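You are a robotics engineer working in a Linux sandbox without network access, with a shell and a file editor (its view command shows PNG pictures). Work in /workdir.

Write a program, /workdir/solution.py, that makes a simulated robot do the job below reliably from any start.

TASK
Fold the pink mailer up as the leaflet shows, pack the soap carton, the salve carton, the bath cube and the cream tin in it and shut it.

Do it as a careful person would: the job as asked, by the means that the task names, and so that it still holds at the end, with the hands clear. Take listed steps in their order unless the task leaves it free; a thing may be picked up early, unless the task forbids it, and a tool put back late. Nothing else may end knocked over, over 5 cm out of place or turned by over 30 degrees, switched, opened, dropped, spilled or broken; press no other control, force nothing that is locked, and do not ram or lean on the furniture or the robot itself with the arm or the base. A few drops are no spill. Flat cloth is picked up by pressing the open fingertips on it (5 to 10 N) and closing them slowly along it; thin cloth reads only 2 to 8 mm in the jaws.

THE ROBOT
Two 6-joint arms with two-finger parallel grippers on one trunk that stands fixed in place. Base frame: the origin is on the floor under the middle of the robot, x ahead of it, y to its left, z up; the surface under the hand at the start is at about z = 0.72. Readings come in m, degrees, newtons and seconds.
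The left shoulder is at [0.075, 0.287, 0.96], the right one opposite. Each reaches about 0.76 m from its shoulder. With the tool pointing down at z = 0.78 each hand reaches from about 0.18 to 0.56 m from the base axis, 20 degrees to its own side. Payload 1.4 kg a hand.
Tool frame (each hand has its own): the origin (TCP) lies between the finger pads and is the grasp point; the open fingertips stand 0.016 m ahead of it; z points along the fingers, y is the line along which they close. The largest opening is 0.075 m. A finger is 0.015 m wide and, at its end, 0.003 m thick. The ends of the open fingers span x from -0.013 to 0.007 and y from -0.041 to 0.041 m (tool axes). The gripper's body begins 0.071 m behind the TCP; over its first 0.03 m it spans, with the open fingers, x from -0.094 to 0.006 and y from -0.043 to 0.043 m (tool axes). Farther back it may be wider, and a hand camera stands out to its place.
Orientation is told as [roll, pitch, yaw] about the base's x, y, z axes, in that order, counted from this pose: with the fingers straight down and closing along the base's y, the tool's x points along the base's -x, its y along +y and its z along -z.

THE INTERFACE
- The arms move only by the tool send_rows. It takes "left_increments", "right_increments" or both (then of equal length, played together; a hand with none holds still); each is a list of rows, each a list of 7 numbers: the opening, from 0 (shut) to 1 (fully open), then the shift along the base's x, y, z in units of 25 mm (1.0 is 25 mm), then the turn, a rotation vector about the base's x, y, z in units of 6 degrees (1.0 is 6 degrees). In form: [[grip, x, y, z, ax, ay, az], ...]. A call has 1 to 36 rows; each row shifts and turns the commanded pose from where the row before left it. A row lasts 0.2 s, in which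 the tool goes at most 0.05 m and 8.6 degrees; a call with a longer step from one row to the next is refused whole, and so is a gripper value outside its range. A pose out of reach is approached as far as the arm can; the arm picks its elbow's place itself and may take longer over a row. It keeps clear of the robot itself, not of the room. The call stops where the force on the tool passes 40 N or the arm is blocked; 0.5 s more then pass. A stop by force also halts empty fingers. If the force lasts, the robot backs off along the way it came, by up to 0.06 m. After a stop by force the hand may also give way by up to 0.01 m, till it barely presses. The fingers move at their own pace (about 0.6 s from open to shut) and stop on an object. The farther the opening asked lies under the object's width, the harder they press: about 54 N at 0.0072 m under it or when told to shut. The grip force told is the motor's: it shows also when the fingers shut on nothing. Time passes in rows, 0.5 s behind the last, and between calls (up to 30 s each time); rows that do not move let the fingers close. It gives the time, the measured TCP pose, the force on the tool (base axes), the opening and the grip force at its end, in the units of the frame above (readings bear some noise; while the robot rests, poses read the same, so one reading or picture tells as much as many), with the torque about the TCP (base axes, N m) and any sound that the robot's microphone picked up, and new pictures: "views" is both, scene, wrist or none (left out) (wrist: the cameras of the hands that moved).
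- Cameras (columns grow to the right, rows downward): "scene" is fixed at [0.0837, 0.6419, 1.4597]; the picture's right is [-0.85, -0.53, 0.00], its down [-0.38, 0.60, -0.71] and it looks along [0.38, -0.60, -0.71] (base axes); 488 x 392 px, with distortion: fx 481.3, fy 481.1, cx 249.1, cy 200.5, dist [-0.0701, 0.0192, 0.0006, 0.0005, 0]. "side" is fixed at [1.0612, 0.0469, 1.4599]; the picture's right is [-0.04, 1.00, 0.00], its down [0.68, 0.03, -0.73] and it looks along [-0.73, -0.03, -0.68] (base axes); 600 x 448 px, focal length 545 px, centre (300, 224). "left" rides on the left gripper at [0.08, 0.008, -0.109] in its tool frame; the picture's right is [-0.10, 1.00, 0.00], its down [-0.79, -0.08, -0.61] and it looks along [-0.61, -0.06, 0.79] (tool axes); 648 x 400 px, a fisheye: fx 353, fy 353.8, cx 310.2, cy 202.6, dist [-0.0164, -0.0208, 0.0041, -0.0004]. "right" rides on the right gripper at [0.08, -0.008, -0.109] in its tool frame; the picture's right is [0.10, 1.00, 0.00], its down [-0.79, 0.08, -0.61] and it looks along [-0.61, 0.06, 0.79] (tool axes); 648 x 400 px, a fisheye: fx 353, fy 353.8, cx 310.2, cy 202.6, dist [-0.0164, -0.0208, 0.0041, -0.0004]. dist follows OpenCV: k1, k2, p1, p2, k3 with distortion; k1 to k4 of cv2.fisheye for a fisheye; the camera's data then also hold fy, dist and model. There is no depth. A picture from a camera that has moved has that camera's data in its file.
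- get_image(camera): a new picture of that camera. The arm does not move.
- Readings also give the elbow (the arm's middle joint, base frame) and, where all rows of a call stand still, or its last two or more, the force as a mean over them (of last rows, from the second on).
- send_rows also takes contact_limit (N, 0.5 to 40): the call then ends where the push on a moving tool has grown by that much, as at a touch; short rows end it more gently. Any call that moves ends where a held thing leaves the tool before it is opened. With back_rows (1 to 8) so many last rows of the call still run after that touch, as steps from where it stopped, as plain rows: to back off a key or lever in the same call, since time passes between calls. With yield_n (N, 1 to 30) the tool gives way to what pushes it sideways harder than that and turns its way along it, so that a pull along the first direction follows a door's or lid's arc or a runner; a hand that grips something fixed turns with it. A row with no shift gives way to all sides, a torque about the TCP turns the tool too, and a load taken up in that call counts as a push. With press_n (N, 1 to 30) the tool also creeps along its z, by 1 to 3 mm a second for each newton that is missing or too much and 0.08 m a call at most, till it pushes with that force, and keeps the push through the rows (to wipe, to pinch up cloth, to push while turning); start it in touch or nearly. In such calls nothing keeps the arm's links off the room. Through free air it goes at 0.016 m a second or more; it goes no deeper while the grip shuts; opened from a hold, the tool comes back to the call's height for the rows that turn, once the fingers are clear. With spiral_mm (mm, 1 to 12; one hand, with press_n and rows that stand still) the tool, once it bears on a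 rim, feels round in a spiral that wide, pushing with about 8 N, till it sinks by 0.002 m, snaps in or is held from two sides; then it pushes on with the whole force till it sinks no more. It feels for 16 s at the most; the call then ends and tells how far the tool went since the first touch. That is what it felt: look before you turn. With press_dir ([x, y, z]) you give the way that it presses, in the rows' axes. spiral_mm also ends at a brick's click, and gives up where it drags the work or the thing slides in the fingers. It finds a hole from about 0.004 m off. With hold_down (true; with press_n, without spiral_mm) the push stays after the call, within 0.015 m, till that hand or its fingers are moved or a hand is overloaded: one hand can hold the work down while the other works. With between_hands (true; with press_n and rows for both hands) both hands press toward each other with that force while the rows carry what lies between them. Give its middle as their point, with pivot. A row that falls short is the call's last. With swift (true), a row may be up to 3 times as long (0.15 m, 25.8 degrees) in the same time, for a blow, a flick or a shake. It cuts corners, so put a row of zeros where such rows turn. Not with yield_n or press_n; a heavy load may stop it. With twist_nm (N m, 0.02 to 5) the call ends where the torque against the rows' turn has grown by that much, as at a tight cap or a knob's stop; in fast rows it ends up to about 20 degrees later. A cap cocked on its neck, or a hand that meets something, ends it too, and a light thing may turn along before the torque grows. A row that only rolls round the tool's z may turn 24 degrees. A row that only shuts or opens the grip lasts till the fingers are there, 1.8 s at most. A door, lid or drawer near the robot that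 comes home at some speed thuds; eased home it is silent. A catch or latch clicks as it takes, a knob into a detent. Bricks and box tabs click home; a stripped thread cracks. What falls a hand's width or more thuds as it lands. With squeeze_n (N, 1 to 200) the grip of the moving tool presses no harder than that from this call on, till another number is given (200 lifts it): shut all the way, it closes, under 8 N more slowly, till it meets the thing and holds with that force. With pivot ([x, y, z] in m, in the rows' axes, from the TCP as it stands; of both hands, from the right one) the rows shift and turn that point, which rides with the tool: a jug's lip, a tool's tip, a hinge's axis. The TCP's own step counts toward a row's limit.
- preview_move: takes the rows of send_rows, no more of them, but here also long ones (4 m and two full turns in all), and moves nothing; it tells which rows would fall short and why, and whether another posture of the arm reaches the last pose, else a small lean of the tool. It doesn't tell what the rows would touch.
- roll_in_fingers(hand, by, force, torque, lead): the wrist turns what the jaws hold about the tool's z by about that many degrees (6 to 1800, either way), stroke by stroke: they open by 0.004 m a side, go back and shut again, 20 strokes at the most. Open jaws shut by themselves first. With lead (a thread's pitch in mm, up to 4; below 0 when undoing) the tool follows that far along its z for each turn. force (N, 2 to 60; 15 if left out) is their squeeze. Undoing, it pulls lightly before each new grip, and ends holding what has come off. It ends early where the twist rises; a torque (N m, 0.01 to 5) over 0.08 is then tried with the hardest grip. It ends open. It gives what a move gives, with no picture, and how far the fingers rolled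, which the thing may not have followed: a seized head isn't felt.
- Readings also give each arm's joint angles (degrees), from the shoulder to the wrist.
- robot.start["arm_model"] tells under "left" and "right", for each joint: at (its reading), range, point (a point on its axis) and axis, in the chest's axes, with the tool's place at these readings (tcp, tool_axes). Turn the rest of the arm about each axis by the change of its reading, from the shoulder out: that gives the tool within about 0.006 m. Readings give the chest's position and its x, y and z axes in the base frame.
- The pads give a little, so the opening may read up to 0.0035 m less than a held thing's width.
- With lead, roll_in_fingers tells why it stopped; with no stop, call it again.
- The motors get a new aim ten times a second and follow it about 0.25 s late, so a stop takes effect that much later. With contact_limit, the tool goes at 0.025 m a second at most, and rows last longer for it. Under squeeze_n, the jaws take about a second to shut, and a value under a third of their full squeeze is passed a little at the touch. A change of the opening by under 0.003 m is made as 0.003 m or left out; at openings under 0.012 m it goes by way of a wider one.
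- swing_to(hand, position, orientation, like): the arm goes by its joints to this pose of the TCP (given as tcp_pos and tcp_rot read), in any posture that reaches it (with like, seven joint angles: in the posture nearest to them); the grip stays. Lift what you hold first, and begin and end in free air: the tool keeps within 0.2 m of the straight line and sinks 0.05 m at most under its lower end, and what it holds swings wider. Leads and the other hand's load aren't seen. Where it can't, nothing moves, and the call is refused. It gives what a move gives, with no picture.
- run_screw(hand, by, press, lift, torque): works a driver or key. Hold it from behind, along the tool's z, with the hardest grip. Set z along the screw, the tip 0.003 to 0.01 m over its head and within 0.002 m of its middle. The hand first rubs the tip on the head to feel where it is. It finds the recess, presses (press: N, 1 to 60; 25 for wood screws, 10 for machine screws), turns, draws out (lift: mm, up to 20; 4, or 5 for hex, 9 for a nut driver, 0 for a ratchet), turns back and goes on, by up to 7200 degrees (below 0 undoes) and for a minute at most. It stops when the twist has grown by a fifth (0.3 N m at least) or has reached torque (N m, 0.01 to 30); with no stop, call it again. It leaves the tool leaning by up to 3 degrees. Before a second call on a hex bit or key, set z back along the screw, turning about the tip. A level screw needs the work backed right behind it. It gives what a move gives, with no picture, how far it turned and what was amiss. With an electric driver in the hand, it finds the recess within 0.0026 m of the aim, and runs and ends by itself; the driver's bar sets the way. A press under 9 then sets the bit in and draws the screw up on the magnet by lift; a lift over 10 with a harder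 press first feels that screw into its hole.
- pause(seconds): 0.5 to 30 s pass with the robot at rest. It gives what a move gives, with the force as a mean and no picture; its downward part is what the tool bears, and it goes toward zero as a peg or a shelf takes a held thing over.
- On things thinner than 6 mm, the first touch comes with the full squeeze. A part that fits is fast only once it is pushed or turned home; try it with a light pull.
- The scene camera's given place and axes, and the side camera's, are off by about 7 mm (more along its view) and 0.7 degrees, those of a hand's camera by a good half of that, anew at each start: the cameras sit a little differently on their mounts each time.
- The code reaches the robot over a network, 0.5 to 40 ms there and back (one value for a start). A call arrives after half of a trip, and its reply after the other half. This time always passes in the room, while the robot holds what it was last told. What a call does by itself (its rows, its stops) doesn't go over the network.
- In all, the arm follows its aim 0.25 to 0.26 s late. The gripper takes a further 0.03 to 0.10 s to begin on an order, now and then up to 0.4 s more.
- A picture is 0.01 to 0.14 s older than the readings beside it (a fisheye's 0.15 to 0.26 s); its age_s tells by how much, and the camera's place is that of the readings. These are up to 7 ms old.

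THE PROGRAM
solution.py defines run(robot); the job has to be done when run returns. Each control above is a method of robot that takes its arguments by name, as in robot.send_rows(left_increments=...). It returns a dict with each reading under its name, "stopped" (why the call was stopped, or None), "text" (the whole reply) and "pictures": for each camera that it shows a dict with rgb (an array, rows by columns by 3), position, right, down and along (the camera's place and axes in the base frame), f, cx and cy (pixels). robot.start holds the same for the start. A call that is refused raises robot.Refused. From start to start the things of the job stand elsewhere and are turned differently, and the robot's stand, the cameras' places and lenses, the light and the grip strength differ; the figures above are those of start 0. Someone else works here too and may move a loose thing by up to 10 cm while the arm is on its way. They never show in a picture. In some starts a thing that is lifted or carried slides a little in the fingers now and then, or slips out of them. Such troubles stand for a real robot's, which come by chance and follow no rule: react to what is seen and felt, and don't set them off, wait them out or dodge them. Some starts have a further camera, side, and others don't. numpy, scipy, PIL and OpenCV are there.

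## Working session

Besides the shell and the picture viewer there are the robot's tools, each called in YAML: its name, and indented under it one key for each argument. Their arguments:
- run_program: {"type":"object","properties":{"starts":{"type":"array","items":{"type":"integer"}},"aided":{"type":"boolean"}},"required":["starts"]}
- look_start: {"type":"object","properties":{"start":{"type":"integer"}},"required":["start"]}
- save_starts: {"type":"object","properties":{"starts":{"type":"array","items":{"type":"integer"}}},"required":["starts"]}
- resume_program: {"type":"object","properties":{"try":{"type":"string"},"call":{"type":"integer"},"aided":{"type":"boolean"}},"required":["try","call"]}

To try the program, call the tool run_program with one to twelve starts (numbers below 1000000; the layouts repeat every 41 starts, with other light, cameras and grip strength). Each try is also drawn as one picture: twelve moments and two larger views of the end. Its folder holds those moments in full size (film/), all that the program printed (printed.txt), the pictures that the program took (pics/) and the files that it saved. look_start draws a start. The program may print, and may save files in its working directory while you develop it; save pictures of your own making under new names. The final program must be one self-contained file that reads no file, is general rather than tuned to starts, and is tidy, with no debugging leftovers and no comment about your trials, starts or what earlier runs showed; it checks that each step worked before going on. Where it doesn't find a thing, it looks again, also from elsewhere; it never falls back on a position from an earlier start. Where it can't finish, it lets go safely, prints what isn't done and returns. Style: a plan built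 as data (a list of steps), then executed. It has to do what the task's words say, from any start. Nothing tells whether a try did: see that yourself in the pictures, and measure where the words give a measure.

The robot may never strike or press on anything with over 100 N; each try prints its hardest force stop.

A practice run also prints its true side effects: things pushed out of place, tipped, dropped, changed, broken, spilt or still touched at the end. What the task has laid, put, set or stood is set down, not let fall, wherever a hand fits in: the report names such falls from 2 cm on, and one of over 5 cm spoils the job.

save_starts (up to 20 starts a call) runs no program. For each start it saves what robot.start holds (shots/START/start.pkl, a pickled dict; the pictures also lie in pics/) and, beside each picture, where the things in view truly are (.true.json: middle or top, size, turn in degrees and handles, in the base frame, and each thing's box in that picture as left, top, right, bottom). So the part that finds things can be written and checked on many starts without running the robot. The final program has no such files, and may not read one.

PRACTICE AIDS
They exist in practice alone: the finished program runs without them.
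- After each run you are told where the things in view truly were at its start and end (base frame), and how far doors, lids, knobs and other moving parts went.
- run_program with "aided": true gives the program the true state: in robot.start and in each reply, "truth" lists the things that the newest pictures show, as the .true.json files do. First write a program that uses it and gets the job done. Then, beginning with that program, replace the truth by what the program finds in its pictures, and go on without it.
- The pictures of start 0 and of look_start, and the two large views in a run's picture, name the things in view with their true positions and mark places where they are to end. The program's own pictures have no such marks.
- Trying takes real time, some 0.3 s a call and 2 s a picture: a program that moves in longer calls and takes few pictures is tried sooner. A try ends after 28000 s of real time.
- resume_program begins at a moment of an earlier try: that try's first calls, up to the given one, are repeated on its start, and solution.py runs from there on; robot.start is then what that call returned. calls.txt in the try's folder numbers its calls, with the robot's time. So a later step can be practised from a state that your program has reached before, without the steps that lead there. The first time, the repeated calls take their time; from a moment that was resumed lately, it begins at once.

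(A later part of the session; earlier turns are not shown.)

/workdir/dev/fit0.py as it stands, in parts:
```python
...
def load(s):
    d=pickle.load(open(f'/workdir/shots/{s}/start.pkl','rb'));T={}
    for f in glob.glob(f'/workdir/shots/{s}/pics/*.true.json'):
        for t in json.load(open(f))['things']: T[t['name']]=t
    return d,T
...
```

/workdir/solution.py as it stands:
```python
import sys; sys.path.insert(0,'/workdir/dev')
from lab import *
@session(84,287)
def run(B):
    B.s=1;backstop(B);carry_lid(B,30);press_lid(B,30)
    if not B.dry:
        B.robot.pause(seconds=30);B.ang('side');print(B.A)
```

View /tmp/a.png

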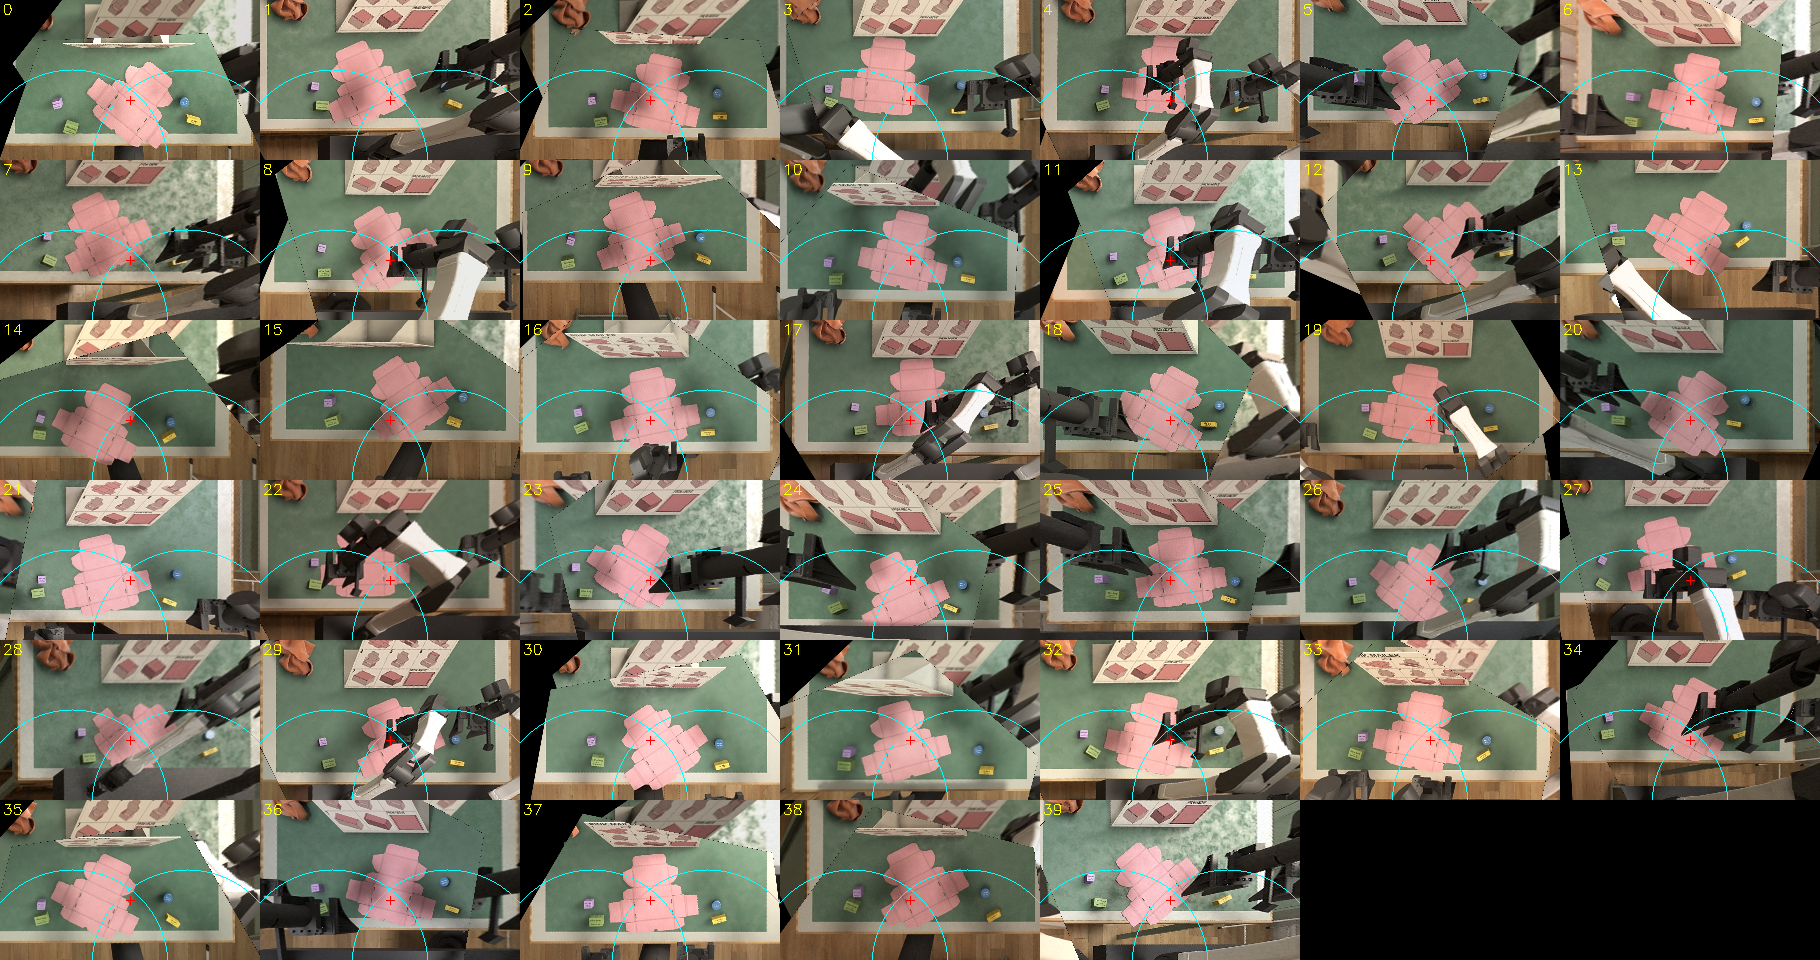

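```bash
cd /workdir/runs; for n in 050 054 055 056; do echo "== $n"; cat ${n}_start37/solution.py | tail -n +3; done; echo; cat 050_start37/printed.txt | cut -c1-170 | tail -32; cat 054_start37/printed.txt | cut -c1-170 | tail -32
```

```text
== 050
SG=28
def E(phi,om,l=24,r=42,w=0,sg=SG,rel=0): return panel_poses({'back':phi,'back earR':om})['back earR']@at([95+l,54+r,0 if w else 1.35],turn(Y*-rel)@turn(Z*sg)@mo(0,90,0),(0,-w/2,0))
def run(robot):
    B=Lab(robot,resume=('047_start37',6));B.s=-1
    HO=mo(0,-25,0)
    B.go('hold',oth=[(None,None,[0,0,0]),at([-60,0,15],HO),at([-60,0,3],HO),(None,None,[0,0,-10])],speed=12)
    flip(B,B.own,[145,76,0],X,mo(0),64,29)
    B.clear('flipped',**({'back earL':17} if B.dry else {}))
    w=36;tip=(0,-w/2,0);O=turn(Z*10)@mo(0,52,0)
    B.travel(B.own,at([160,88,14],O,tip),w);B.clear()
    B.go('in',own=[at([150,87,5.5],O,tip),at([135,85,5.5],O,tip)],speed=6);B.ang('left');B.clear()
    for om,rel,sg in ((30,15,12),(45,10,16),(66,4,SG)):
        B.go('up',own=[E(0,om,38,36,w,sg,rel)],speed=6,say=False);B.clear(om,**({'back earL':om} if B.dry else {}))
    B.ang('left')
    B.go('deep',own=[E(0,66,w=w)],speed=6);B.ang('left')
    B.go('shut',own=[(E(0,66,w=w*.75),w*.75),(E(0,66,w=w*.5),w*.5),(E(0,66,w=w*.25),w*.25),(E(0,66),0)],wait=3);B.ang('left','side')
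    B.go(oth=[(None,None,[0,0,0]),at([-50,0,40],HO),at([-170,-20,90],HO)],say=False);B.clear()
    for phi,om,F in ((15,55,1),(30,48,1),(60,28,0),(90,0,-1),(110,-15,-3),(125,-24,-4),(140,-30,-5)):
        B.go(f'crank {phi}',own=[(E(phi,om),None,[0,0,F])],speed=6,say=phi in (30,90,140));B.clear(phi,**({'back earL':om,'back':phi} if B.dry else {}))
        if phi in (30,90,125,140): B.ang('side')
    B.save()
== 054
def run(robot):
    B=Lab(robot,resume=('052_start37',59));B.s=1
    drag3(B,372,-55,-60,F=9);dry(B)
    B.travel(B.oth,at([-200,10,100],mo(-75,-15,0)),0);B.travel(B.own,at([120,-76,40],mo(0)),75)
    ph=B.A['front'];P=panel_poses({'front':ph})['front']
    B.save()
    flip(B,B.own,[145,-76,0],X,mo(0),64,29);dry(B,front_earR=15)
    pinch_ear(B,'front',43,60,ph,([-55,-15,3],mo(-90,-25,-10),8))
    B.go(oth=[(None,None,[0,0,0]),at([-70,-15,20],mo(-90,-25,-10)),at([-200,10,100],mo(-75,-15,0))],say=False)
    for phi,om,F in ((30,42,0),(60,30,0),(75,15,0),(90,-8,-1),(105,-25,-3),(120,-30,-4),(142,-36,-5)):
        B.go(f'crank {phi}',own=[(E('front',phi,om,43),None,[0,0,F])],speed=6,say=phi in (30,90,142));dry(B,phi,front=phi,front_earR=om)
    B.ang('right','side')
    B.go('back',own=[(E('front',120,-30,43),None,[0,0,-2]),E('front',105,-25,43),(E('front',90,-8,43),None,[0,0,0])],speed=8)
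    B.go('let',own=[(None,24),(None,24),B.at(B.own)@frame(origin=-Z*50)],speed=10);B.ang('right','side',adopt=True)
    B.save()
== 055
def run(robot):
    B=Lab(robot,resume=('054_start37',95));B.s=1
    B.A['front']=72
    hold(B,[-135,0,3],mo(-60,-20,-10),16);dry(B)
    O=mo(0,20,-50)
    p=sweep(B,'back',[(0,66,22,10,mo(0,35,-35)),(0,44,18,7,mo(0,35,-35)),(45,42,16,6,mo(0,30,-40)),(90,42,16,4,O),(125,42,16,5,O),(160,42,16,5,mo(0,10,-45))])
    B.go(own=[(p[-2][0],None,[0,0,0]),p[-3][0],frame(origin=[25,0,0])@p[-3][0],frame(origin=[55,-10,30])@p[-3][0]],say=False,speed=12);dry(B,back_earR=88);B.ang('right',adopt=True)
    p=sweep(B,'front',[(0,44,22,16,mo(0,15,-25)),(0,42,18,8,mo(0,15,-25)),(45,42,16,6,mo(0,15,-22)),(90,42,16,4,mo(0,15,-15)),(125,42,16,6,mo(0,8,-10)),(160,42,16,7,mo(0,0,-8))])
    B.go(own=[(p[-2][0],None,[0,0,0]),p[-3][0],frame(origin=[25,0,0])@p[-3][0],frame(origin=[45,0,30])@p[-3][0]],say=False,speed=12);B.ang('right','side');dry(B,front_earR=88)
    B.save()
== 056
def run(robot):
    B=Lab(robot,resume=('055_start37',109));B.s=1
    B.A.update(front=68,back=73)
    unhold(B);drag3(B,378,10,-92,F=9);dry(B);B.travel(B.oth,at([-140,-10,40],mo(-60,-20,-10)),0)
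    flip(B,B.own,[222.3,-28,0],X,mo(0),67,28);dry(B,topR=9,innerR=9)
    w=36;tip=(0,-w/2,0);O=mo(0,50,-8);v=0
    B.travel(B.own,at([235,v,14],O,tip),w);B.ang('right');dry(B)
    hold(B,[-140,-10,3],mo(-60,-20,-10),10)
    B.go('in',own=[at([225,v,6],O,tip),at([208,v,6],O,tip)],speed=6);dry(B)
    for o,t,O in ((3,12,mo(0,50,-8)),(25,11,mo(0,50,-10)),(50,10,mo(0,45,-15)),(75,10,mo(0,40,-20)),(90,14,mo(0,35,-25))):
        B.go(f'o{o}',own=[at(chain(o,t,t,44,v),O,tip)],speed=8,say=o>20);dry(B,o,outerR=o,topR=t,innerR=t)
        if o>20: B.ang('right')
    B.go('off',own=[at(chain(70,10,10,44,v),O,tip),at(chain(40,9,9,44,v),mo(0,45,-15),tip),at(chain(40,9,9,75,v,10),mo(0,45,-15),tip)],speed=10);B.ang('right','side',adopt=True);dry(B,outerR=48)
    B.save()

7 hold r [-61.6  -1.5   2.2] off [-1.6 -1.5 -0.8] w 0.0
9 set [77.3 75.   0.2] [152.2  75.   -2.3] w 75.0 0.1 10 shut [82.  75.2  0.2] [146.3  75.1  -2.4] w 64.4 1.6 11 load [85.1 73.  -3.6] [149.5  73.   -5.3] w 64.4 1.9 12 g
17 in l [124.3  81.9  19.9] off [ 0.2 -1.2  0.2] w 35.6
    18 at [0. 0.] 0 z0.721 t0 {'back earL': 15.1}
    22 at [0. 0.] 0 z0.721 t0 {'back earL': 59.4}
23 deep l [92.7 93.5 29.8] off [ 3.2 -2.5 -0.3] w 35.7
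    24 at [0. 0.] 0 z0.721 t0 {}
25 shut l [103.9  94.2  23.7] off [-0.9 -1.8  0.4] w 2.1
    27 at [0. 0.] 0 z0.721 t0 {'back earL': 66.3}
30 crank 30 l [110.1  74.4  44. ] off [-0.9 -7.   6.2] w 2.1
    31 at [ 1.3 -3.4] 1 z0.726 t5 {'back earL': 47.5, 'back': 22.9}
33 crank 90 l [118.8  50.2  42.5] off [-0.2 -3.8 -0.8] w 2.1
    34 at [ 1.7 -1.4] 1 z0.722 t1 {'back earL': -0.7}
    37 at [ 1.  -4.3] 2 z0.722 t0 {'back earL': -25.5}
38 crank 140 l [115.5  23.   35.6] off [-0.3 -6.6 -2. ] w 2.1
    39 at [ 1.3 -7.5] 0 z0.721 t0 {'back earL': -28.7, 'back earR': -3.1}
real 141 sim 65.7
62 drag [-5.6  3.7  0.6] [-2.3  0.3 11.5] [ 5.3 14.1 -0.3] [2.3 2.8 9.5]
    64 at [-10.9  13.2] -4 z0.722 t0 {}
real 30 sim 145.6
68 set [ 76.5 -78.    3. ] [151.3 -77.9  -0.2] w 74.9 0.2 69 shut [ 81.5 -77.9   2.8] [146.5 -77.9  -0.1] w 65.1 5.9 70 load [ 82.7 -78.3   2.1] [147.8 -78.3  -0.5] w 65.
78 in r [124.7 -85.6  18.9] off [ 0.6 -2.5 -0.8] w 36.0
79 up r [ 99.1 -94.5  30.2] off [ 6.5  1.5 -0.2] w 36.1
80 shut r [107.8 -95.2  23.6] off [0.8 0.8 1.5] w 2.1
    81 at [ 0.9 -0.4] 0 z0.721 t0 {'front earR': 59.6, 'back': 75.7}
83 crank 30 r [114.1 -74.1  43.4] off [1.3 8.3 7.2] w 2.2
86 crank 90 r [119.3 -52.6  47.4] off [0.6 4.7 4. ] w 2.2
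89 crank 142 r [115.8 -27.7  36.9] off [ 1.4  1.9 -1.4] w 2.2
    91 at [2.1 9. ] 0 z0.722 t0 {'front earR': -35.6, 'front': 138.6}
92 back r [119.5 -58.2  42.3] off [ 0.7 -0.9 -1. ] w 2.1
93 let r [156.2 -64.3  75.7] off [ 0.7 -0.9 -0.9] w 24.1
    95 at [2.6 5.4] 0 z0.721 t0 {'front earR': -3.1, 'front earL': -1.2}
real 124 sim 204.6
```

```bash
cd /workdir/dev; cat > /tmp/t.py <<'E'
from fit0 import *
for s in range(40):
    d,T=load(s);g=lambda n:np.round(1000*np.array(T[n]['centre'][:2])).astype(int) if n in T else None
    print(s,g('pink mailer'),T['pink mailer']['yaw'],'lf',g('mailer leaflet'),T.get('mailer leaflet',{}).get('yaw'),*[g(n) for n in ('soap carton','bath cube','salve carton','cream tin')])
print({k:v for k,v in T.items() if 'mailer ' not in k or 'leaf' in k})
E
python3 - < /tmp/t.py
```

```text
0 [352  14] -128.0 lf None None [289 289] [409 355] [ 328 -306] [ 417 -260]
1 [411 108] -66.0 lf None None [356 364] [449 401] [ 358 -276] [ 442 -233]
2 [351 -20] -103.0 lf None None [295 247] [399 290] [ 320 -340] [ 435 -328]
3 [449 122] -95.0 lf None None [391 396] [456 406] [ 347 -232] [ 476 -248]
4 [450  28] -94.0 lf None None [372 350] [449 340] [ 362 -332] [ 438 -304]
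5 [445  12] -55.0 lf None None [414 303] [497 337] [ 397 -268] [ 521 -277]
6 [365   1] -103.0 lf None None [292 287] [417 288] [ 301 -329] [ 390 -329]
7 [474 115] -64.0 lf None None [397 420] [515 434] [ 392 -218] [ 526 -190]
8 [404 -17] -58.0 lf None None [334 333] [453 346] [ 365 -279] [ 484 -315]
9 [476  50] -71.0 lf None None [402 414] [515 401] [ 422 -249] [ 530 -235]
10 [376  42] -102.0 lf None None [310 365] [395 403] [ 317 -282] [ 404 -231]
11 [382 -51] -71.0 lf None None [296 251] [407 289] [ 306 -380] [ 417 -340]
12 [452 -45] -134.0 lf None None [397 222] [496 255] [ 431 -346] [ 515 -387]
13 [468  18] -120.0 lf None None [482 367] [547 392] [ 476 -241] [ 554 -264]
14 [309 187] -117.0 lf None None [329 464] [411 458] [ 314 -183] [ 390 -192]
15 [ 461 -124] -56.0 lf None None [408 273] [502 289] [ 402 -324] [ 529 -369]
16 [399 -24] -79.0 lf None None [383 334] [458 349] [ 352 -287] [ 453 -301]
17 [448 -36] -86.0 lf None None [354 265] [466 294] [ 373 -376] [ 441 -343]
18 [397  50] -119.0 lf None None [378 358] [452 382] [ 375 -199] [ 466 -254]
19 [420  94] -100.0 lf None None [343 308] [470 330] [ 367 -285] [ 465 -279]
20 [375   2] -124.0 lf None None [381 292] [443 348] [ 369 -259] [ 485 -312]
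21 [355 126] -77.0 lf None None [339 471] [405 453] [ 296 -173] [ 433 -211]
22 [421 138] -89.0 lf None None [361 393] [470 399] [ 348 -261] [ 478 -216]
23 [418 115] -122.0 lf None None [331 340] [458 389] [ 361 -270] [ 474 -254]
24 [267  30] -66.0 lf None None [255 352] [343 391] [ 257 -205] [ 370 -261]
25 [392 -62] -83.0 lf None None [328 246] [405 307] [ 304 -304] [ 391 -337]
26 [345  96] -128.0 lf None None [313 362] [396 396] [ 298 -210] [ 401 -256]
27 [446  93] -76.0 lf None None [382 442] [500 445] [ 431 -223] [ 508 -192]
28 [348   4] -143.0 lf None None [289 207] [414 246] [ 317 -398] [ 401 -398]
29 [349 -56] -68.0 lf None None [290 313] [397 344] [ 293 -323] [ 410 -317]
30 [328 -77] -56.0 lf None None [317 258] [414 289] [ 295 -348] [ 402 -334]
31 [324  22] -75.0 lf None None [287 310] [350 295] [ 256 -383] [ 359 -342]
32 [348 119] -103.0 lf None None [328 407] [414 454] [ 328 -189] [ 429 -204]
33 [369  64] -101.0 lf None None [339 364] [420 330] [ 331 -264] [ 405 -280]
34 [447  29] -117.0 lf None None [422 410] [502 405] [ 424 -246] [ 521 -237]
35 [364 185] -116.0 lf None None [323 445] [394 445] [ 311 -194] [ 424 -171]
36 [393  -2] -104.0 lf None None [340 325] [444 350] [ 344 -314] [ 478 -275]
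37 [366 -18] -85.0 lf None None [311 261] [396 298] [ 319 -340] [ 391 -326]
38 [421 -86] -63.0 lf None None [391 264] [458 235] [ 342 -422] [ 455 -380]
39 [444  26] -50.0 lf None None [384 348] [506 397] [ 401 -278] [ 490 -246]
{'pink mailer': {'name': 'pink mailer', 'centre': [0.444, 0.026, 0.721], 'size': [0.196, 0.108, 0.003], 'yaw': -50.0, 'tilt': 0, 'foot_top_z': [0.72, 0.723], 'box': [92, 64, 237, 220]}, 'soap carton': {'name': 'soap carton', 'centre': [0.384, 0.348, 0.73], 'size': [0.062, 0.042, 0.02], 'yaw': -96.0, 'tilt': 0, 'foot_top_z': [0.72, 0.74], 'box': [388, 69, 455, 116]}, 'salve carton': {'name': 'salve carton', 'centre': [0.401, -0.278, 0.73], 'size': [0.068, 0.022, 0.02], 'yaw': -63.0, 'tilt': 0, 'foot_top_z': [0.72, 0.74], 'box': [-18, 138, 9, 177]}, 'bath cube': {'name': 'bath cube', 'centre': [0.506, 0.397, 0.731], 'size': [0.036, 0.036, 0.022], 'yaw': -94.0, 'tilt': 0, 'foot_top_z': [0.72, 0.742], 'box': [428, 162, 463, 195]}, 'cream tin': {'name': 'cream tin', 'centre': [0.49, -0.246, 0.729], 'size': [0.044, 0.044, 0.019], 'yaw': -96.0, 'tilt': 0, 'foot_top_z': [0.72, 0.739], 'box': [16, 187, 39, 215]}}
```

```bash
cd /workdir; ls; ls dev; wc -l dev/*.py; cat dry.sh; cat solution.py
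```

```text
dev
dry.sh
pics
runs
shots
solution.py
start0
__pycache__
body.py
cal.pkl
cal0.py
cal1.py
cam.py
fit0.py
geo.py
kin.py
lab.py
ls.py
model.py
mont.py
off.py
parts.py
rig.py
  251 dev/body.py
   38 dev/cal0.py
   24 dev/cal1.py
   31 dev/cam.py
   68 dev/fit0.py
  102 dev/geo.py
   66 dev/kin.py
  396 dev/lab.py
   11 dev/ls.py
  107 dev/model.py
   16 dev/mont.py
   68 dev/off.py
   17 dev/parts.py
  108 dev/rig.py
 1303 total
cd /workdir; python3 -c "
import solution; solution.run(None)" 2>&1 | grep -v '^  ' | tail -${1:-40}
import sys; sys.path.insert(0,'/workdir/dev')
from lab import *
@session(84,287)
def run(B):
    B.s=1;backstop(B);carry_lid(B,30);press_lid(B,30)
    if not B.dry:
        B.robot.pause(seconds=30);B.ang('side');print(B.A)
```

```bash
cd /workdir/dev; cat geo.py model.py kin.py
```

```text
import math
import cv2
import numpy as np
from scipy.spatial.transform import Rotation

# ---------------------------------------------------------------- geometry
# Lengths are in millimetres and angles in degrees throughout.

DOWN = np.diag([-1.0, 1.0, -1.0])
X, Y, Z = np.eye(3)


def unit(v):
    v = np.asarray(v, float)
    return v / (np.linalg.norm(v, axis=-1, keepdims=True) + 1e-12)


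def turn(vector):
    """Rotation matrix of a rotation vector."""
    return cv2.Rodrigues(np.radians(np.asarray(vector, float)))[0]


def turn_of(matrix):
    return Rotation.from_matrix(matrix).as_rotvec(degrees=True)


def frame(rotation=np.eye(3), origin=(0, 0, 0)):
    pose = np.eye(4)
    pose[:3, :3], pose[:3, 3] = rotation, origin
    return pose


def inverse(pose):
    return frame(pose[:3, :3].T, -pose[:3, :3].T @ pose[:3, 3])


def carry(pose, points):
    return np.asarray(points, float) @ pose[:3, :3].T + pose[:3, 3]


def about(point, vector):
    """The rigid motion that turns about an axis through a point."""
    rotation, point = turn(vector), np.asarray(point, float)
    return frame(rotation, point - rotation @ point)


def nudge(six):
    return frame(turn(six[3:6]), six[:3])


def blend(a, b, share):
    rotation = turn(share * turn_of(b[:3, :3] @ a[:3, :3].T)) @ a[:3, :3]
    return frame(rotation, a[:3, 3] + share * (b[:3, 3] - a[:3, 3]))


def wrap(angle, period=360.0):
    return (angle + period / 2) % period - period / 2


def camera_pose(picture):
    u, _, vt = np.linalg.svd(np.array([picture['right'], picture['down'], picture['along']], float).T)
    return frame(u @ vt, 1000 * np.asarray(picture['position'], float))


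def project(picture, pose, points):
    """Pixels of points for a camera at that pose; NaN where they cannot be seen."""
    p = (np.asarray(points, float) - pose[:3, 3]) @ pose[:3, :3]
    k = picture.get('dist')
    radius = np.hypot(p[..., 0], p[..., 1]) + 1e-9
    angle = np.arctan2(radius, p[..., 2])
    if picture.get('model') == 'fisheye':
        a = np.minimum(angle, 1.45)
        s = a * a
        scale = a * (1 + s * (k[0] + s * (k[1] + s * (k[2] + s * k[3])))) / radius
        x, y = p[..., 0] * scale, p[..., 1] * scale
    else:
        scale = np.tan(np.minimum(angle, 0.95)) / radius
        x, y = p[..., 0] * scale, p[..., 1] * scale
        if k is not None:
            s = x * x + y * y
            gain = 1 + s * (k[0] + s * (k[1] + s * k[4]))
            x, y = (x * gain + 2 * k[2] * x * y + k[3] * (s + 2 * x * x),
                    y * gain + k[2] * (s + 2 * y * y) + 2 * k[3] * x * y)
    return np.stack([picture['f'] * x + picture['cx'], picture.get('fy', picture['f']) * y + picture['cy']], -1)


def rays(picture, pose, pixels):
    """Directions of the lines of sight through pixels."""
    pixels = np.asarray(pixels, float).reshape(-1, 1, 2)
    lens = np.array([[picture['f'], 0, picture['cx']], [0, picture.get('fy', picture['f']), picture['cy']], [0, 0, 1]])
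    k = picture.get('dist')
    if picture.get('model') == 'fisheye':
        flat = cv2.fisheye.undistortPoints(pixels, lens, np.asarray(k, float))
    else:
        flat = cv2.undistortPoints(pixels, lens, None if k is None else np.asarray(k, float))
    flat = flat.reshape(-1, 2)
    return unit(np.c_[flat, np.ones(len(flat))]) @ pose[:3, :3].T


def sample(image, pixels, border=0):
    pixels = np.asarray(pixels, np.float32)
    return cv2.remap(image, pixels[..., 0], pixels[..., 1], cv2.INTER_LINEAR, borderValue=border)
from geo import *

# ---------------------------------------------------------------- the mailer
# Its frame: the origin is on the table under the middle of the bottom, x points
# to its right side, y to its back, z up.

CARD = 2.7


def mirrored(half):
    return half + [(-x, y) for x, y in reversed(half) if x]


def arc(x, y, radius, begin, end, count=5):
    return [(x + radius * math.cos(a), y + radius * math.sin(a)) for a in np.radians(np.linspace(begin, end, count))]


def die_cut():
    """Panels as name: (parent, point of the crease, its axis, outline in the flat blank)."""
    panels = {
        'bottom': (None, (0, 0), Z, mirrored([(98.3, -54), (98.3, 54)])),
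        'front': ('bottom', (0, -54), -X, mirrored(arc(0, -112, 11, 90, 0) + [(95, -112), (95, -54)])),
        'back': ('bottom', (0, 54), X, mirrored([(95, 54), (95, 111.7)])),
        'lid': ('back', (0, 111.7), X, mirrored([(87, 111.7), (87, 216.2)])),
        'tuck': ('lid', (0, 216.2), X, mirrored([(82, 216.2)] + arc(64, 249.3, 18, 0, 90))),
    }
    ear = [(95, 57), (145, 57), (145, 96), (120, 110), (95, 110)]
    wing = [(87, 115), (103, 119), (118, 131), (130, 147.5), (136, 161), (136, 192), (87, 211)]
    inner = [(163, 51), (219.7, 50), (219.7, 39), (222.3, 37), (222.3, 20), (219.7, 18)]
    inner += [(x, -y) for x, y in reversed(inner)]
    for side, s in (('R', 1), ('L', -1)):
        def own(points, sy=1):
            return [(s * x, sy * y) for x, y in points]
        panels.update({
            'front ear' + side: ('front', (s * 95, 0), -s * Y, own(ear, -1)),
            'back ear' + side: ('back', (s * 95, 0), -s * Y, own(ear)),
            'outer' + side: ('bottom', (s * 98.3, 0), -s * Y, own([(98.3, -55.3), (156.3, -55.3), (156.3, 55.3), (98.3, 55.3)])),
            'top' + side: ('outer' + side, (s * 156.3, 0), -s * Y, own([(156.3, -51), (163, -51), (163, 51), (156.3, 51)])),
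            'inner' + side: ('top' + side, (s * 163, 0), -s * Y, own(inner)),
            'wing' + side: ('lid', (s * 87, 0), -s * Y, own(wing)),
        })
    return panels


PANELS = die_cut()
NAMES = list(PANELS)


def panel_poses(angles):
    """The motion of each panel out of the flat blank, in the mailer's frame."""
    poses = {'bottom': np.eye(4)}
    for name, (parent, point, axis, _) in PANELS.items():
        if parent:
            poses[name] = poses[parent] @ about((*point, CARD / 2), axis * angles.get(name, 0.0))
    return poses


def rims(step=5.0):
    """Points along the rims of both faces of each panel: place, direction, panel, and the faces' loops."""
    places, directions, owners, loops = [], [], [], []
    for index, (_, _, _, outline) in enumerate(PANELS.values()):
        corners = np.array(outline, float)
        ring, along = [], []
        for a, b in zip(corners, np.roll(corners, -1, 0)):
            count = max(1, round(np.linalg.norm(b - a) / step))
            for share in (np.arange(count) + 0.5) / count:
                ring.append(a + share * (b - a))
                along.append(unit(b - a))
        for height in (0.0, CARD):
            places += [(*p, height) for p in ring]
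            directions += [(*d, 0.0) for d in along]
            owners += [index] * len(ring)
        dense = np.concatenate([np.linspace(a, b, max(1, round(np.linalg.norm(b - a) / 12)), endpoint=False)
                                for a, b in zip(corners, np.roll(corners, -1, 0))])
        loops += [(index, np.c_[dense, np.full(len(dense), height)]) for height in (0.0, CARD / 2, CARD)]
    return np.array(places), np.array(directions), np.array(owners), loops


RIM, RIM_ALONG, RIM_OWNER, FACES = rims()


def inside(outline, points):
    corners = np.array(outline, np.float32)
    return np.array([cv2.pointPolygonTest(corners, (float(x), float(y)), False) > 0 for x, y in points])


def cloud(index, step=7.0):
    """Points that cover a panel's middle plane."""
    outline = np.array(PANELS[NAMES[index]][3])
    grid = np.stack(np.meshgrid(*(np.arange(a, b, step) for a, b in zip(outline.min(0) + 3, outline.max(0)))), -1)
    grid = grid.reshape(-1, 2)
    flat = np.concatenate([grid[inside(outline, grid)], RIM[(RIM_OWNER == index) & (RIM[:, 2] == 0), :2]])
    return np.c_[flat, np.full(len(flat), CARD / 2)]


CLOUDS = {name: cloud(index) for index, name in enumerate(NAMES)}


class Mailer:
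    """Where the mailer is thought to be, and how far its creases are bent."""

    def __init__(self, pose, angles=None):
        self.pose, self.angles = pose, dict.fromkeys(NAMES[1:], 0.0) | (angles or {})

    def points(self):
        poses = panel_poses(self.angles)
        return np.concatenate([carry(self.pose @ poses[name], CLOUDS[name]) for name in NAMES])
from geo import *

# ---------------------------------------------------------------- the arms


class Arm:
    """Kinematics of one arm, from the model that the robot gives."""

    def __init__(self, model, chest):
        moving = [i for i, (low, high) in enumerate(model['range']) if high > low]
        self.moving = moving
        self.limits = np.array(model['range'], float)[moving]
        self.axes = unit(np.array(model['axis'], float)[moving])
        self.points = 1000 * (np.array(model['point'], float)[moving] + chest)
        self.home = np.array(model['at'], float)[moving]
        u, _, vt = np.linalg.svd(np.array(model['tool_axes'], float).T)
        self.tool = frame(u @ vt, 1000 * (np.array(model['tcp'], float) + chest))
        base, shoulder, elbow, wrist, yoke, flange = self.points
        centre = flange + self.axes[5] * ((yoke - flange) @ self.axes[5])
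        self.centre = carry(inverse(self.tool), centre)
        self.lengths = [np.linalg.norm(b - a) for a, b in ((shoulder, elbow), (elbow, wrist), (wrist, centre))]
        self.offset = np.linalg.norm((shoulder - base)[:2])
        self.zero = np.zeros(6)
        self.zero = self.home - self.joints(self.tool)

    def chain(self, joints):
        """The tool's pose, and each joint's point and axis."""
        motion, points, axes = np.eye(4), [], []
        for point, axis, angle in zip(self.points, self.axes, joints - self.home):
            points.append(carry(motion, point))
            axes.append(motion[:3, :3] @ axis)
            motion = motion @ about(point, axis * angle)
        return motion @ self.tool, np.array(points), np.array(axes)

    def joints(self, pose):
        """Joint angles for a tool pose; None where the arm is too short."""
        upper, fore, link = self.lengths
        centre = carry(pose, self.centre) - [*self.points[0, :2], self.points[1, 2]]
        heading = math.atan2(centre[1], centre[0])
        out = np.array([math.cos(heading), math.sin(heading), 0.0])
        across = np.array([-out[1], out[0], 0.0])
        along = pose[:3, 2]
        pitch = math.atan2(along @ out, along[2]) % (2 * math.pi)
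        r = centre @ out - self.offset - link * math.sin(pitch)
        h = centre[2] - link * math.cos(pitch)
        cosine = (r * r + h * h - upper ** 2 - fore ** 2) / (2 * upper * fore)
        if abs(cosine) > 1:
            return None
        bend = math.acos(cosine)
        lift = math.atan2(r, h) - math.atan2(fore * math.sin(bend), upper + fore * math.cos(bend))
        hinge = out * math.cos(pitch) - Z * math.sin(pitch)
        side = self.axes[0, 2]
        angles = [side * heading, lift, bend, pitch - lift - bend, -side * math.asin(along @ across),
                  side * math.atan2(-pose[:3, 1] @ hinge, pose[:3, 0] @ hinge)]
        return np.degrees(angles) + self.zero

    def margin(self, joints):
        """How many degrees the joints keep from their limits, and the elbow from being straight."""
        if joints is None:
            return -90.0
        return min(*(joints - self.limits[:, 0]), *(self.limits[:, 1] - joints), joints[2] - self.zero[2] - 8)


def tool_pose(reading, hand):
    rotation = Rotation.from_euler('xyz', reading[hand + '_tcp_rot'], degrees=True).as_matrix()
    return frame(rotation @ DOWN, 1000 * np.array(reading[hand + '_tcp_pos']))
```

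```bash
cd /workdir/dev; cat body.py
```

```text
from kin import *
import functools
from scipy.spatial import cKDTree
from scipy.spatial.distance import cdist

# ---------------------------------------------------------------- moving the hands
# Poses are those of the point between the fingers' ends, with the tool's axes, in
# the world: the base's frame, raised to the table.

HANDS = ('left', 'right')
TABLE = frame(origin=(0, 0, 720))
TIPS = frame(origin=(0, 0, 15.5))
OPEN = 75.0
TRUNK = np.array([155.0, 131.0])
STIFFNESS = np.array([78.0, 78.0, 78.0, 10.0, 10.0, 10.0])
FRICTION = np.array([0.25, 0.76, 0.28, 0.15, 0.34, 0.35])


FINGER = np.array([(0, -6, 6, 2.5), (15, -19, 7, 5), (35, -37, 8, 10), (50, -53, 9, 17), (63, -84, 10, 28)], float)


class Trouble(Exception):
    """A step did not go as planned."""


def block(*spans, step=14.0):
    """Points on the faces of a box."""
    axes = [np.linspace(a, b, math.ceil((b - a) / step) + 1) for a, b in spans]
    grid = np.stack(np.meshgrid(*axes), -1).reshape(-1, 3)
    return grid[np.any([(grid[:, i] == a) | (grid[:, i] == b) for i, (a, b) in enumerate(spans)], 0)]


def finger_points(opening):
    points = []
    for depth in (0, 7, 15, 25, 35, 43, 50, 57, 63):
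        low, high, thick = (np.interp(depth, FINGER[:, 0], FINGER[:, i]) for i in (1, 2, 3))
        for x in np.linspace(low, high, 3 + depth // 15):
            points += [(x, s * (opening / 2 + y), -depth) for s in (1, -1) for y in (0, thick)]
    return np.array(points)


@functools.lru_cache(maxsize=None)
def hand_shape(opening, side):
    """Balls (x, y, z, radius) that stand for the gripper, in the frame of its tips."""
    wide = max(30 + opening / 2, 66 - opening / 2)
    points = np.concatenate([finger_points(opening), block((-94, 10), (-wide, wide), (-88, -68), step=20),
                             block((-94, 6), (-43, 43), (-102, -88), step=20)])
    balls = [(-44, 0, -depth, 31) for depth in (120, 140, 160, 185)] + [(-80, 0, -112, 18), (86, -8 * side, -138, 19)]
    balls += [(x, -8 * side, -138, 7) for x in range(-10, 70, 10)]
    return np.concatenate([np.c_[points, np.zeros(len(points))], balls])


def gap(first, second):
    return (cdist(first[:, :3], second[:, :3]) - first[:, 3:] - second[:, 3]).min()


def trunk_gap(shape):
    """What is left of the room that the robot keeps between an arm and its own trunk."""
    beyond = shape[:, [0, 2]] - TRUNK
    return (np.linalg.norm(np.maximum(beyond, 0), axis=1) + np.minimum(beyond.max(1), 0) - shape[:, 3]).min() - 12


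class Hand:
    """One arm with what is known of its errors, and what it was last told."""

    def __init__(self, name, start):
        self.name = name
        self.side = 1 if name == 'right' else -1
        self.arm = Arm(start['arm_model'][name], np.array(start['chest position']))
        self.friction = FRICTION.copy()
        self.way = np.zeros(6)
        self.force = np.zeros(6)
        self.set_errors(np.zeros(18))
        self.read(start)
        self.aim = tool_pose(start, name)
        self.goal, self.opening = self.pose, min(OPEN, self.width)
        self.wanted = self.joints

    def set_errors(self, errors):
        """Offsets of the joints, of the camera on the hand and of the arm's foot: six numbers each."""
        self.errors = errors
        self.offsets = errors[:6] * [0, 1, 1, 1, 1, 1]
        foot = frame(origin=self.arm.points[0])
        self.base = inverse(TABLE) @ foot @ nudge(errors[12:]) @ inverse(foot)

    def read(self, reply):
        self.joints = self.arm.joints(tool_pose(reply, self.name))
        self.width = 1000 * reply[self.name + '_grip_width']
        self.felt = np.array(reply[self.name + '_contact_force'])

    def pose_at(self, joints):
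        return self.base @ self.arm.chain(joints + self.offsets)[0] @ TIPS

    @property
    def pose(self):
        return self.pose_at(self.joints)

    def joints_for(self, pose):
        joints = self.arm.joints(inverse(self.base) @ pose @ inverse(TIPS))
        return None if joints is None else joints - self.offsets

    def margin(self, pose):
        return self.arm.margin(self.joints_for(pose))

    def shape(self, pose, opening):
        """Balls that stand for the hand and its arm, in the world."""
        hand = hand_shape(2 * round(float(opening) / 2), self.side)
        tool, points, axes = self.arm.chain(self.joints_for(pose) + self.offsets)
        _, shoulder, elbow, wrist, yoke, _ = carry(self.base, points)
        centre = carry(self.base @ tool, self.arm.centre)
        links = [np.c_[np.linspace(shoulder, elbow, 8), np.full(8, 36)], np.c_[np.linspace(elbow, wrist, 9), np.full(9, 36)],
                 [(*wrist, 45), (*(centre + 65 * unit(yoke - centre)), 37), (*(wrist + centre) / 2, 36)]]
        return np.concatenate([np.c_[carry(pose, hand[:, :3]), hand[:, 3]], *links])

    def levers(self, joints):
        """The joints' torques for a unit push of the tips along, and a unit twist about, each of the world's axes."""
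        tool, points, axes = self.arm.chain(joints)
        return np.c_[np.cross(axes, (tool @ TIPS)[:3, 3] - points) / 1000, axes]

    def lacking(self):
        """The further push at the tips that would make up for the joints' lag."""
        give = np.degrees(self.levers(self.joints)[:, :3] / STIFFNESS[:, None])
        return np.linalg.solve(give.T @ give + 0.004 * np.eye(3), give.T @ (self.wanted - self.joints))

    def rows_to(self, pose, opening, force):
        """Rows that bring the tips to a pose and push there, led ahead by the joints' friction and give."""
        joints = self.joints_for(pose)
        self.way = np.clip(self.way + (joints - self.wanted) / 0.03, -1, 1)
        lead = self.friction * self.way + np.degrees(self.levers(joints) @ force / STIFFNESS)
        aim = self.arm.chain(joints + lead)[0]
        step = np.r_[(aim - self.aim)[:3, 3] / 25, turn_of(aim[:3, :3] @ self.aim[:3, :3].T) / 6]
        self.aim, self.wanted, self.goal, self.opening, self.force = aim, joints, pose, opening, force
        return [min(1.0, max(0.0, opening / OPEN)), *step]


class Body:
    """Both hands."""

    def __init__(self, robot):
        self.robot = robot
        self.hands = {name: Hand(name, robot.start) for name in HANDS}
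        self.left, self.right = self.hands.values()
        self.reply = robot.start

    def lay_out(self, paths, speed):
        """Cuts paths of (pose, opening, force) into steps of one row, the same number for each hand."""
        steps = {hand: [(hand.goal, hand.opening, hand.force)] for hand in paths}
        for index in range(max(map(len, paths.values()))):
            legs, count = {}, 1
            for hand, path in paths.items():
                begin = steps[hand][-1]
                point = path[index] if index < len(path) else begin
                point = point if isinstance(point, tuple) else (point,)
                end = tuple(old if new is None else np.asarray(new, float)
                            for old, new in zip(begin, point + (None, None)))
                far = np.linalg.norm((end[0] - begin[0])[:3, 3]) / speed
                round_ = np.linalg.norm(turn_of(end[0][:3, :3] @ begin[0][:3, :3].T)) / min(8.0, 2 + speed / 4)
                count = max(count, math.ceil(max(far, round_, np.linalg.norm((end[2] - begin[2]) * [1, 1, 1, 5, 5, 5]) / 4)))
                legs[hand] = begin, end
            for hand, (begin, end) in legs.items():
                for share in np.arange(1, count + 1) / count:
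                    steps[hand].append((blend(begin[0], end[0], share), begin[1] + share * (end[1] - begin[1]),
                                        begin[2] + share * (end[2] - begin[2])))
        return {hand: list_[1:] for hand, list_ in steps.items()}

    def check(self, steps):
        """Raises where a hand would not reach, or the arms would meet."""
        for hand, list_ in steps.items():
            for pose, opening, _ in list_:
                if hand.margin(pose) < 1 or trunk_gap(hand.shape(pose, opening)) < 0:
                    raise Trouble(f'the {hand.name} hand cannot reach {pose[:3, 3].round()}')
        shapes = {hand: hand.shape(hand.goal, hand.opening) for hand in self.hands.values()}
        least = min(8.0, gap(*shapes.values()) - 1)
        for index in range(len(next(iter(steps.values())))):
            shapes.update({hand: hand.shape(*list_[index][:2]) for hand, list_ in steps.items()})
            if gap(*shapes.values()) < least:
                raise Trouble('the arms would meet')

    def move(self, paths, speed=30.0, wait=0, views='none', **options):
        steps = self.lay_out(paths, speed)
        self.check(steps)
        rows = {hand: [] for hand in steps}
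        for index in range(len(next(iter(steps.values())))):
            new = {hand: hand.rows_to(*list_[index]) for hand, list_ in steps.items()}
            parts = math.ceil(max(max(np.linalg.norm(row[1:4]) / 1.95, np.linalg.norm(row[4:]) / 1.4, 1e-9)
                                  for row in new.values()))
            for hand, row in new.items():
                rows[hand] += [[float(row[0]), *(float(v) / parts for v in row[1:])]] * parts
        for list_ in rows.values():
            list_ += [[list_[-1][0], 0, 0, 0, 0, 0, 0]] * wait
        total = len(next(iter(rows.values())))
        for first in range(0, total, 36):
            calls = {hand.name + '_increments': list_[first:first + 36] for hand, list_ in rows.items()}
            reply = self.robot.send_rows(views=views if first + 36 >= total else 'none', **calls, **options)
            self.take(reply)
            if reply['stopped'] or any('out of reach' in key for key in reply):
                for hand in rows:
                    hand.aim, hand.goal, hand.wanted = tool_pose(reply, hand.name), hand.pose, hand.joints
                    hand.force = np.zeros(6)
                raise Trouble(f'a move was stopped: {reply["stopped"]}')
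        return reply

    def route(self, hand, poses):
        """Poses along a way through these, on which the joints turn evenly; None where one is out of reach."""
        if min(map(hand.margin, poses)) < 1:
            return None
        way = []
        for a, b in zip(poses, poses[1:]):
            first, last = hand.joints_for(a), hand.joints_for(b)
            count = math.ceil(max(np.linalg.norm((b - a)[:3, 3]) / 30, np.abs(last - first).max() / 6, 1e-9))
            way += [hand.pose_at(first + share * (last - first)) for share in np.arange(1, count + 1) / count] + [b]
        return way

    def room(self, hand, pose, opening, things):
        """How far the hand and its arm keep from the things, the table, the trunk and the other arm."""
        shape = hand.shape(pose, opening)
        other = self.left if hand is self.right else self.right
        near = things.query(shape[:, :3], distance_upper_bound=100)[0]
        return min((near - shape[:, 3]).min(), (shape[:, 2] - shape[:, 3]).min(), trunk_gap(shape),
                   gap(shape, other.shape(other.goal, other.opening)) - 6)

    def find_way(self, hand, pose, opening, points):
        """A clear way to a pose: straight, over the top, or round by poses drawn at random."""
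        def raised(base, height, aside=0):
            return frame(base[:3, :3], [base[0, 3], base[1, 3] - hand.side * aside, max(height, base[2, 3])])

        def detours():
            yield []
            for aside in (0, 60, 120):
                for height in (70, 110, 150, 200):
                    yield [raised(here, height, aside), raised(pose, height, aside)]
            for _ in range(150):
                yield [frame(turn(draw.normal(0, 12, 3)) @ end[:3, :3], end[:3, 3] + draw.normal([-30, -40 * hand.side, 60], 45))
                       for end in (here, pose)]

        if hand.margin(pose) < 1:
            raise Trouble(f'the {hand.name} hand cannot reach {pose[:3, 3].round()}')
        here, things, draw = hand.goal, cKDTree(points), np.random.default_rng(0)
        ends = [(end, self.room(hand, end, opening, things) - 1.5) for end in (here, pose)]
        for between in detours():
            way = self.route(hand, [here, *between, pose])
            if way and all(self.room(hand, step, opening, things) >= min(
                    18, *(room + np.linalg.norm((step - end)[:3, 3]) / 8 for end, room in ends))
                    for step in way[len(way) // 2::4] + way):
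                return way
        raise Trouble(f'no clear way for the {hand.name} hand to {pose[:3, 3].round()}')

    def take(self, reply):
        self.reply = reply
        for hand in self.hands.values():
            hand.read(reply)
```

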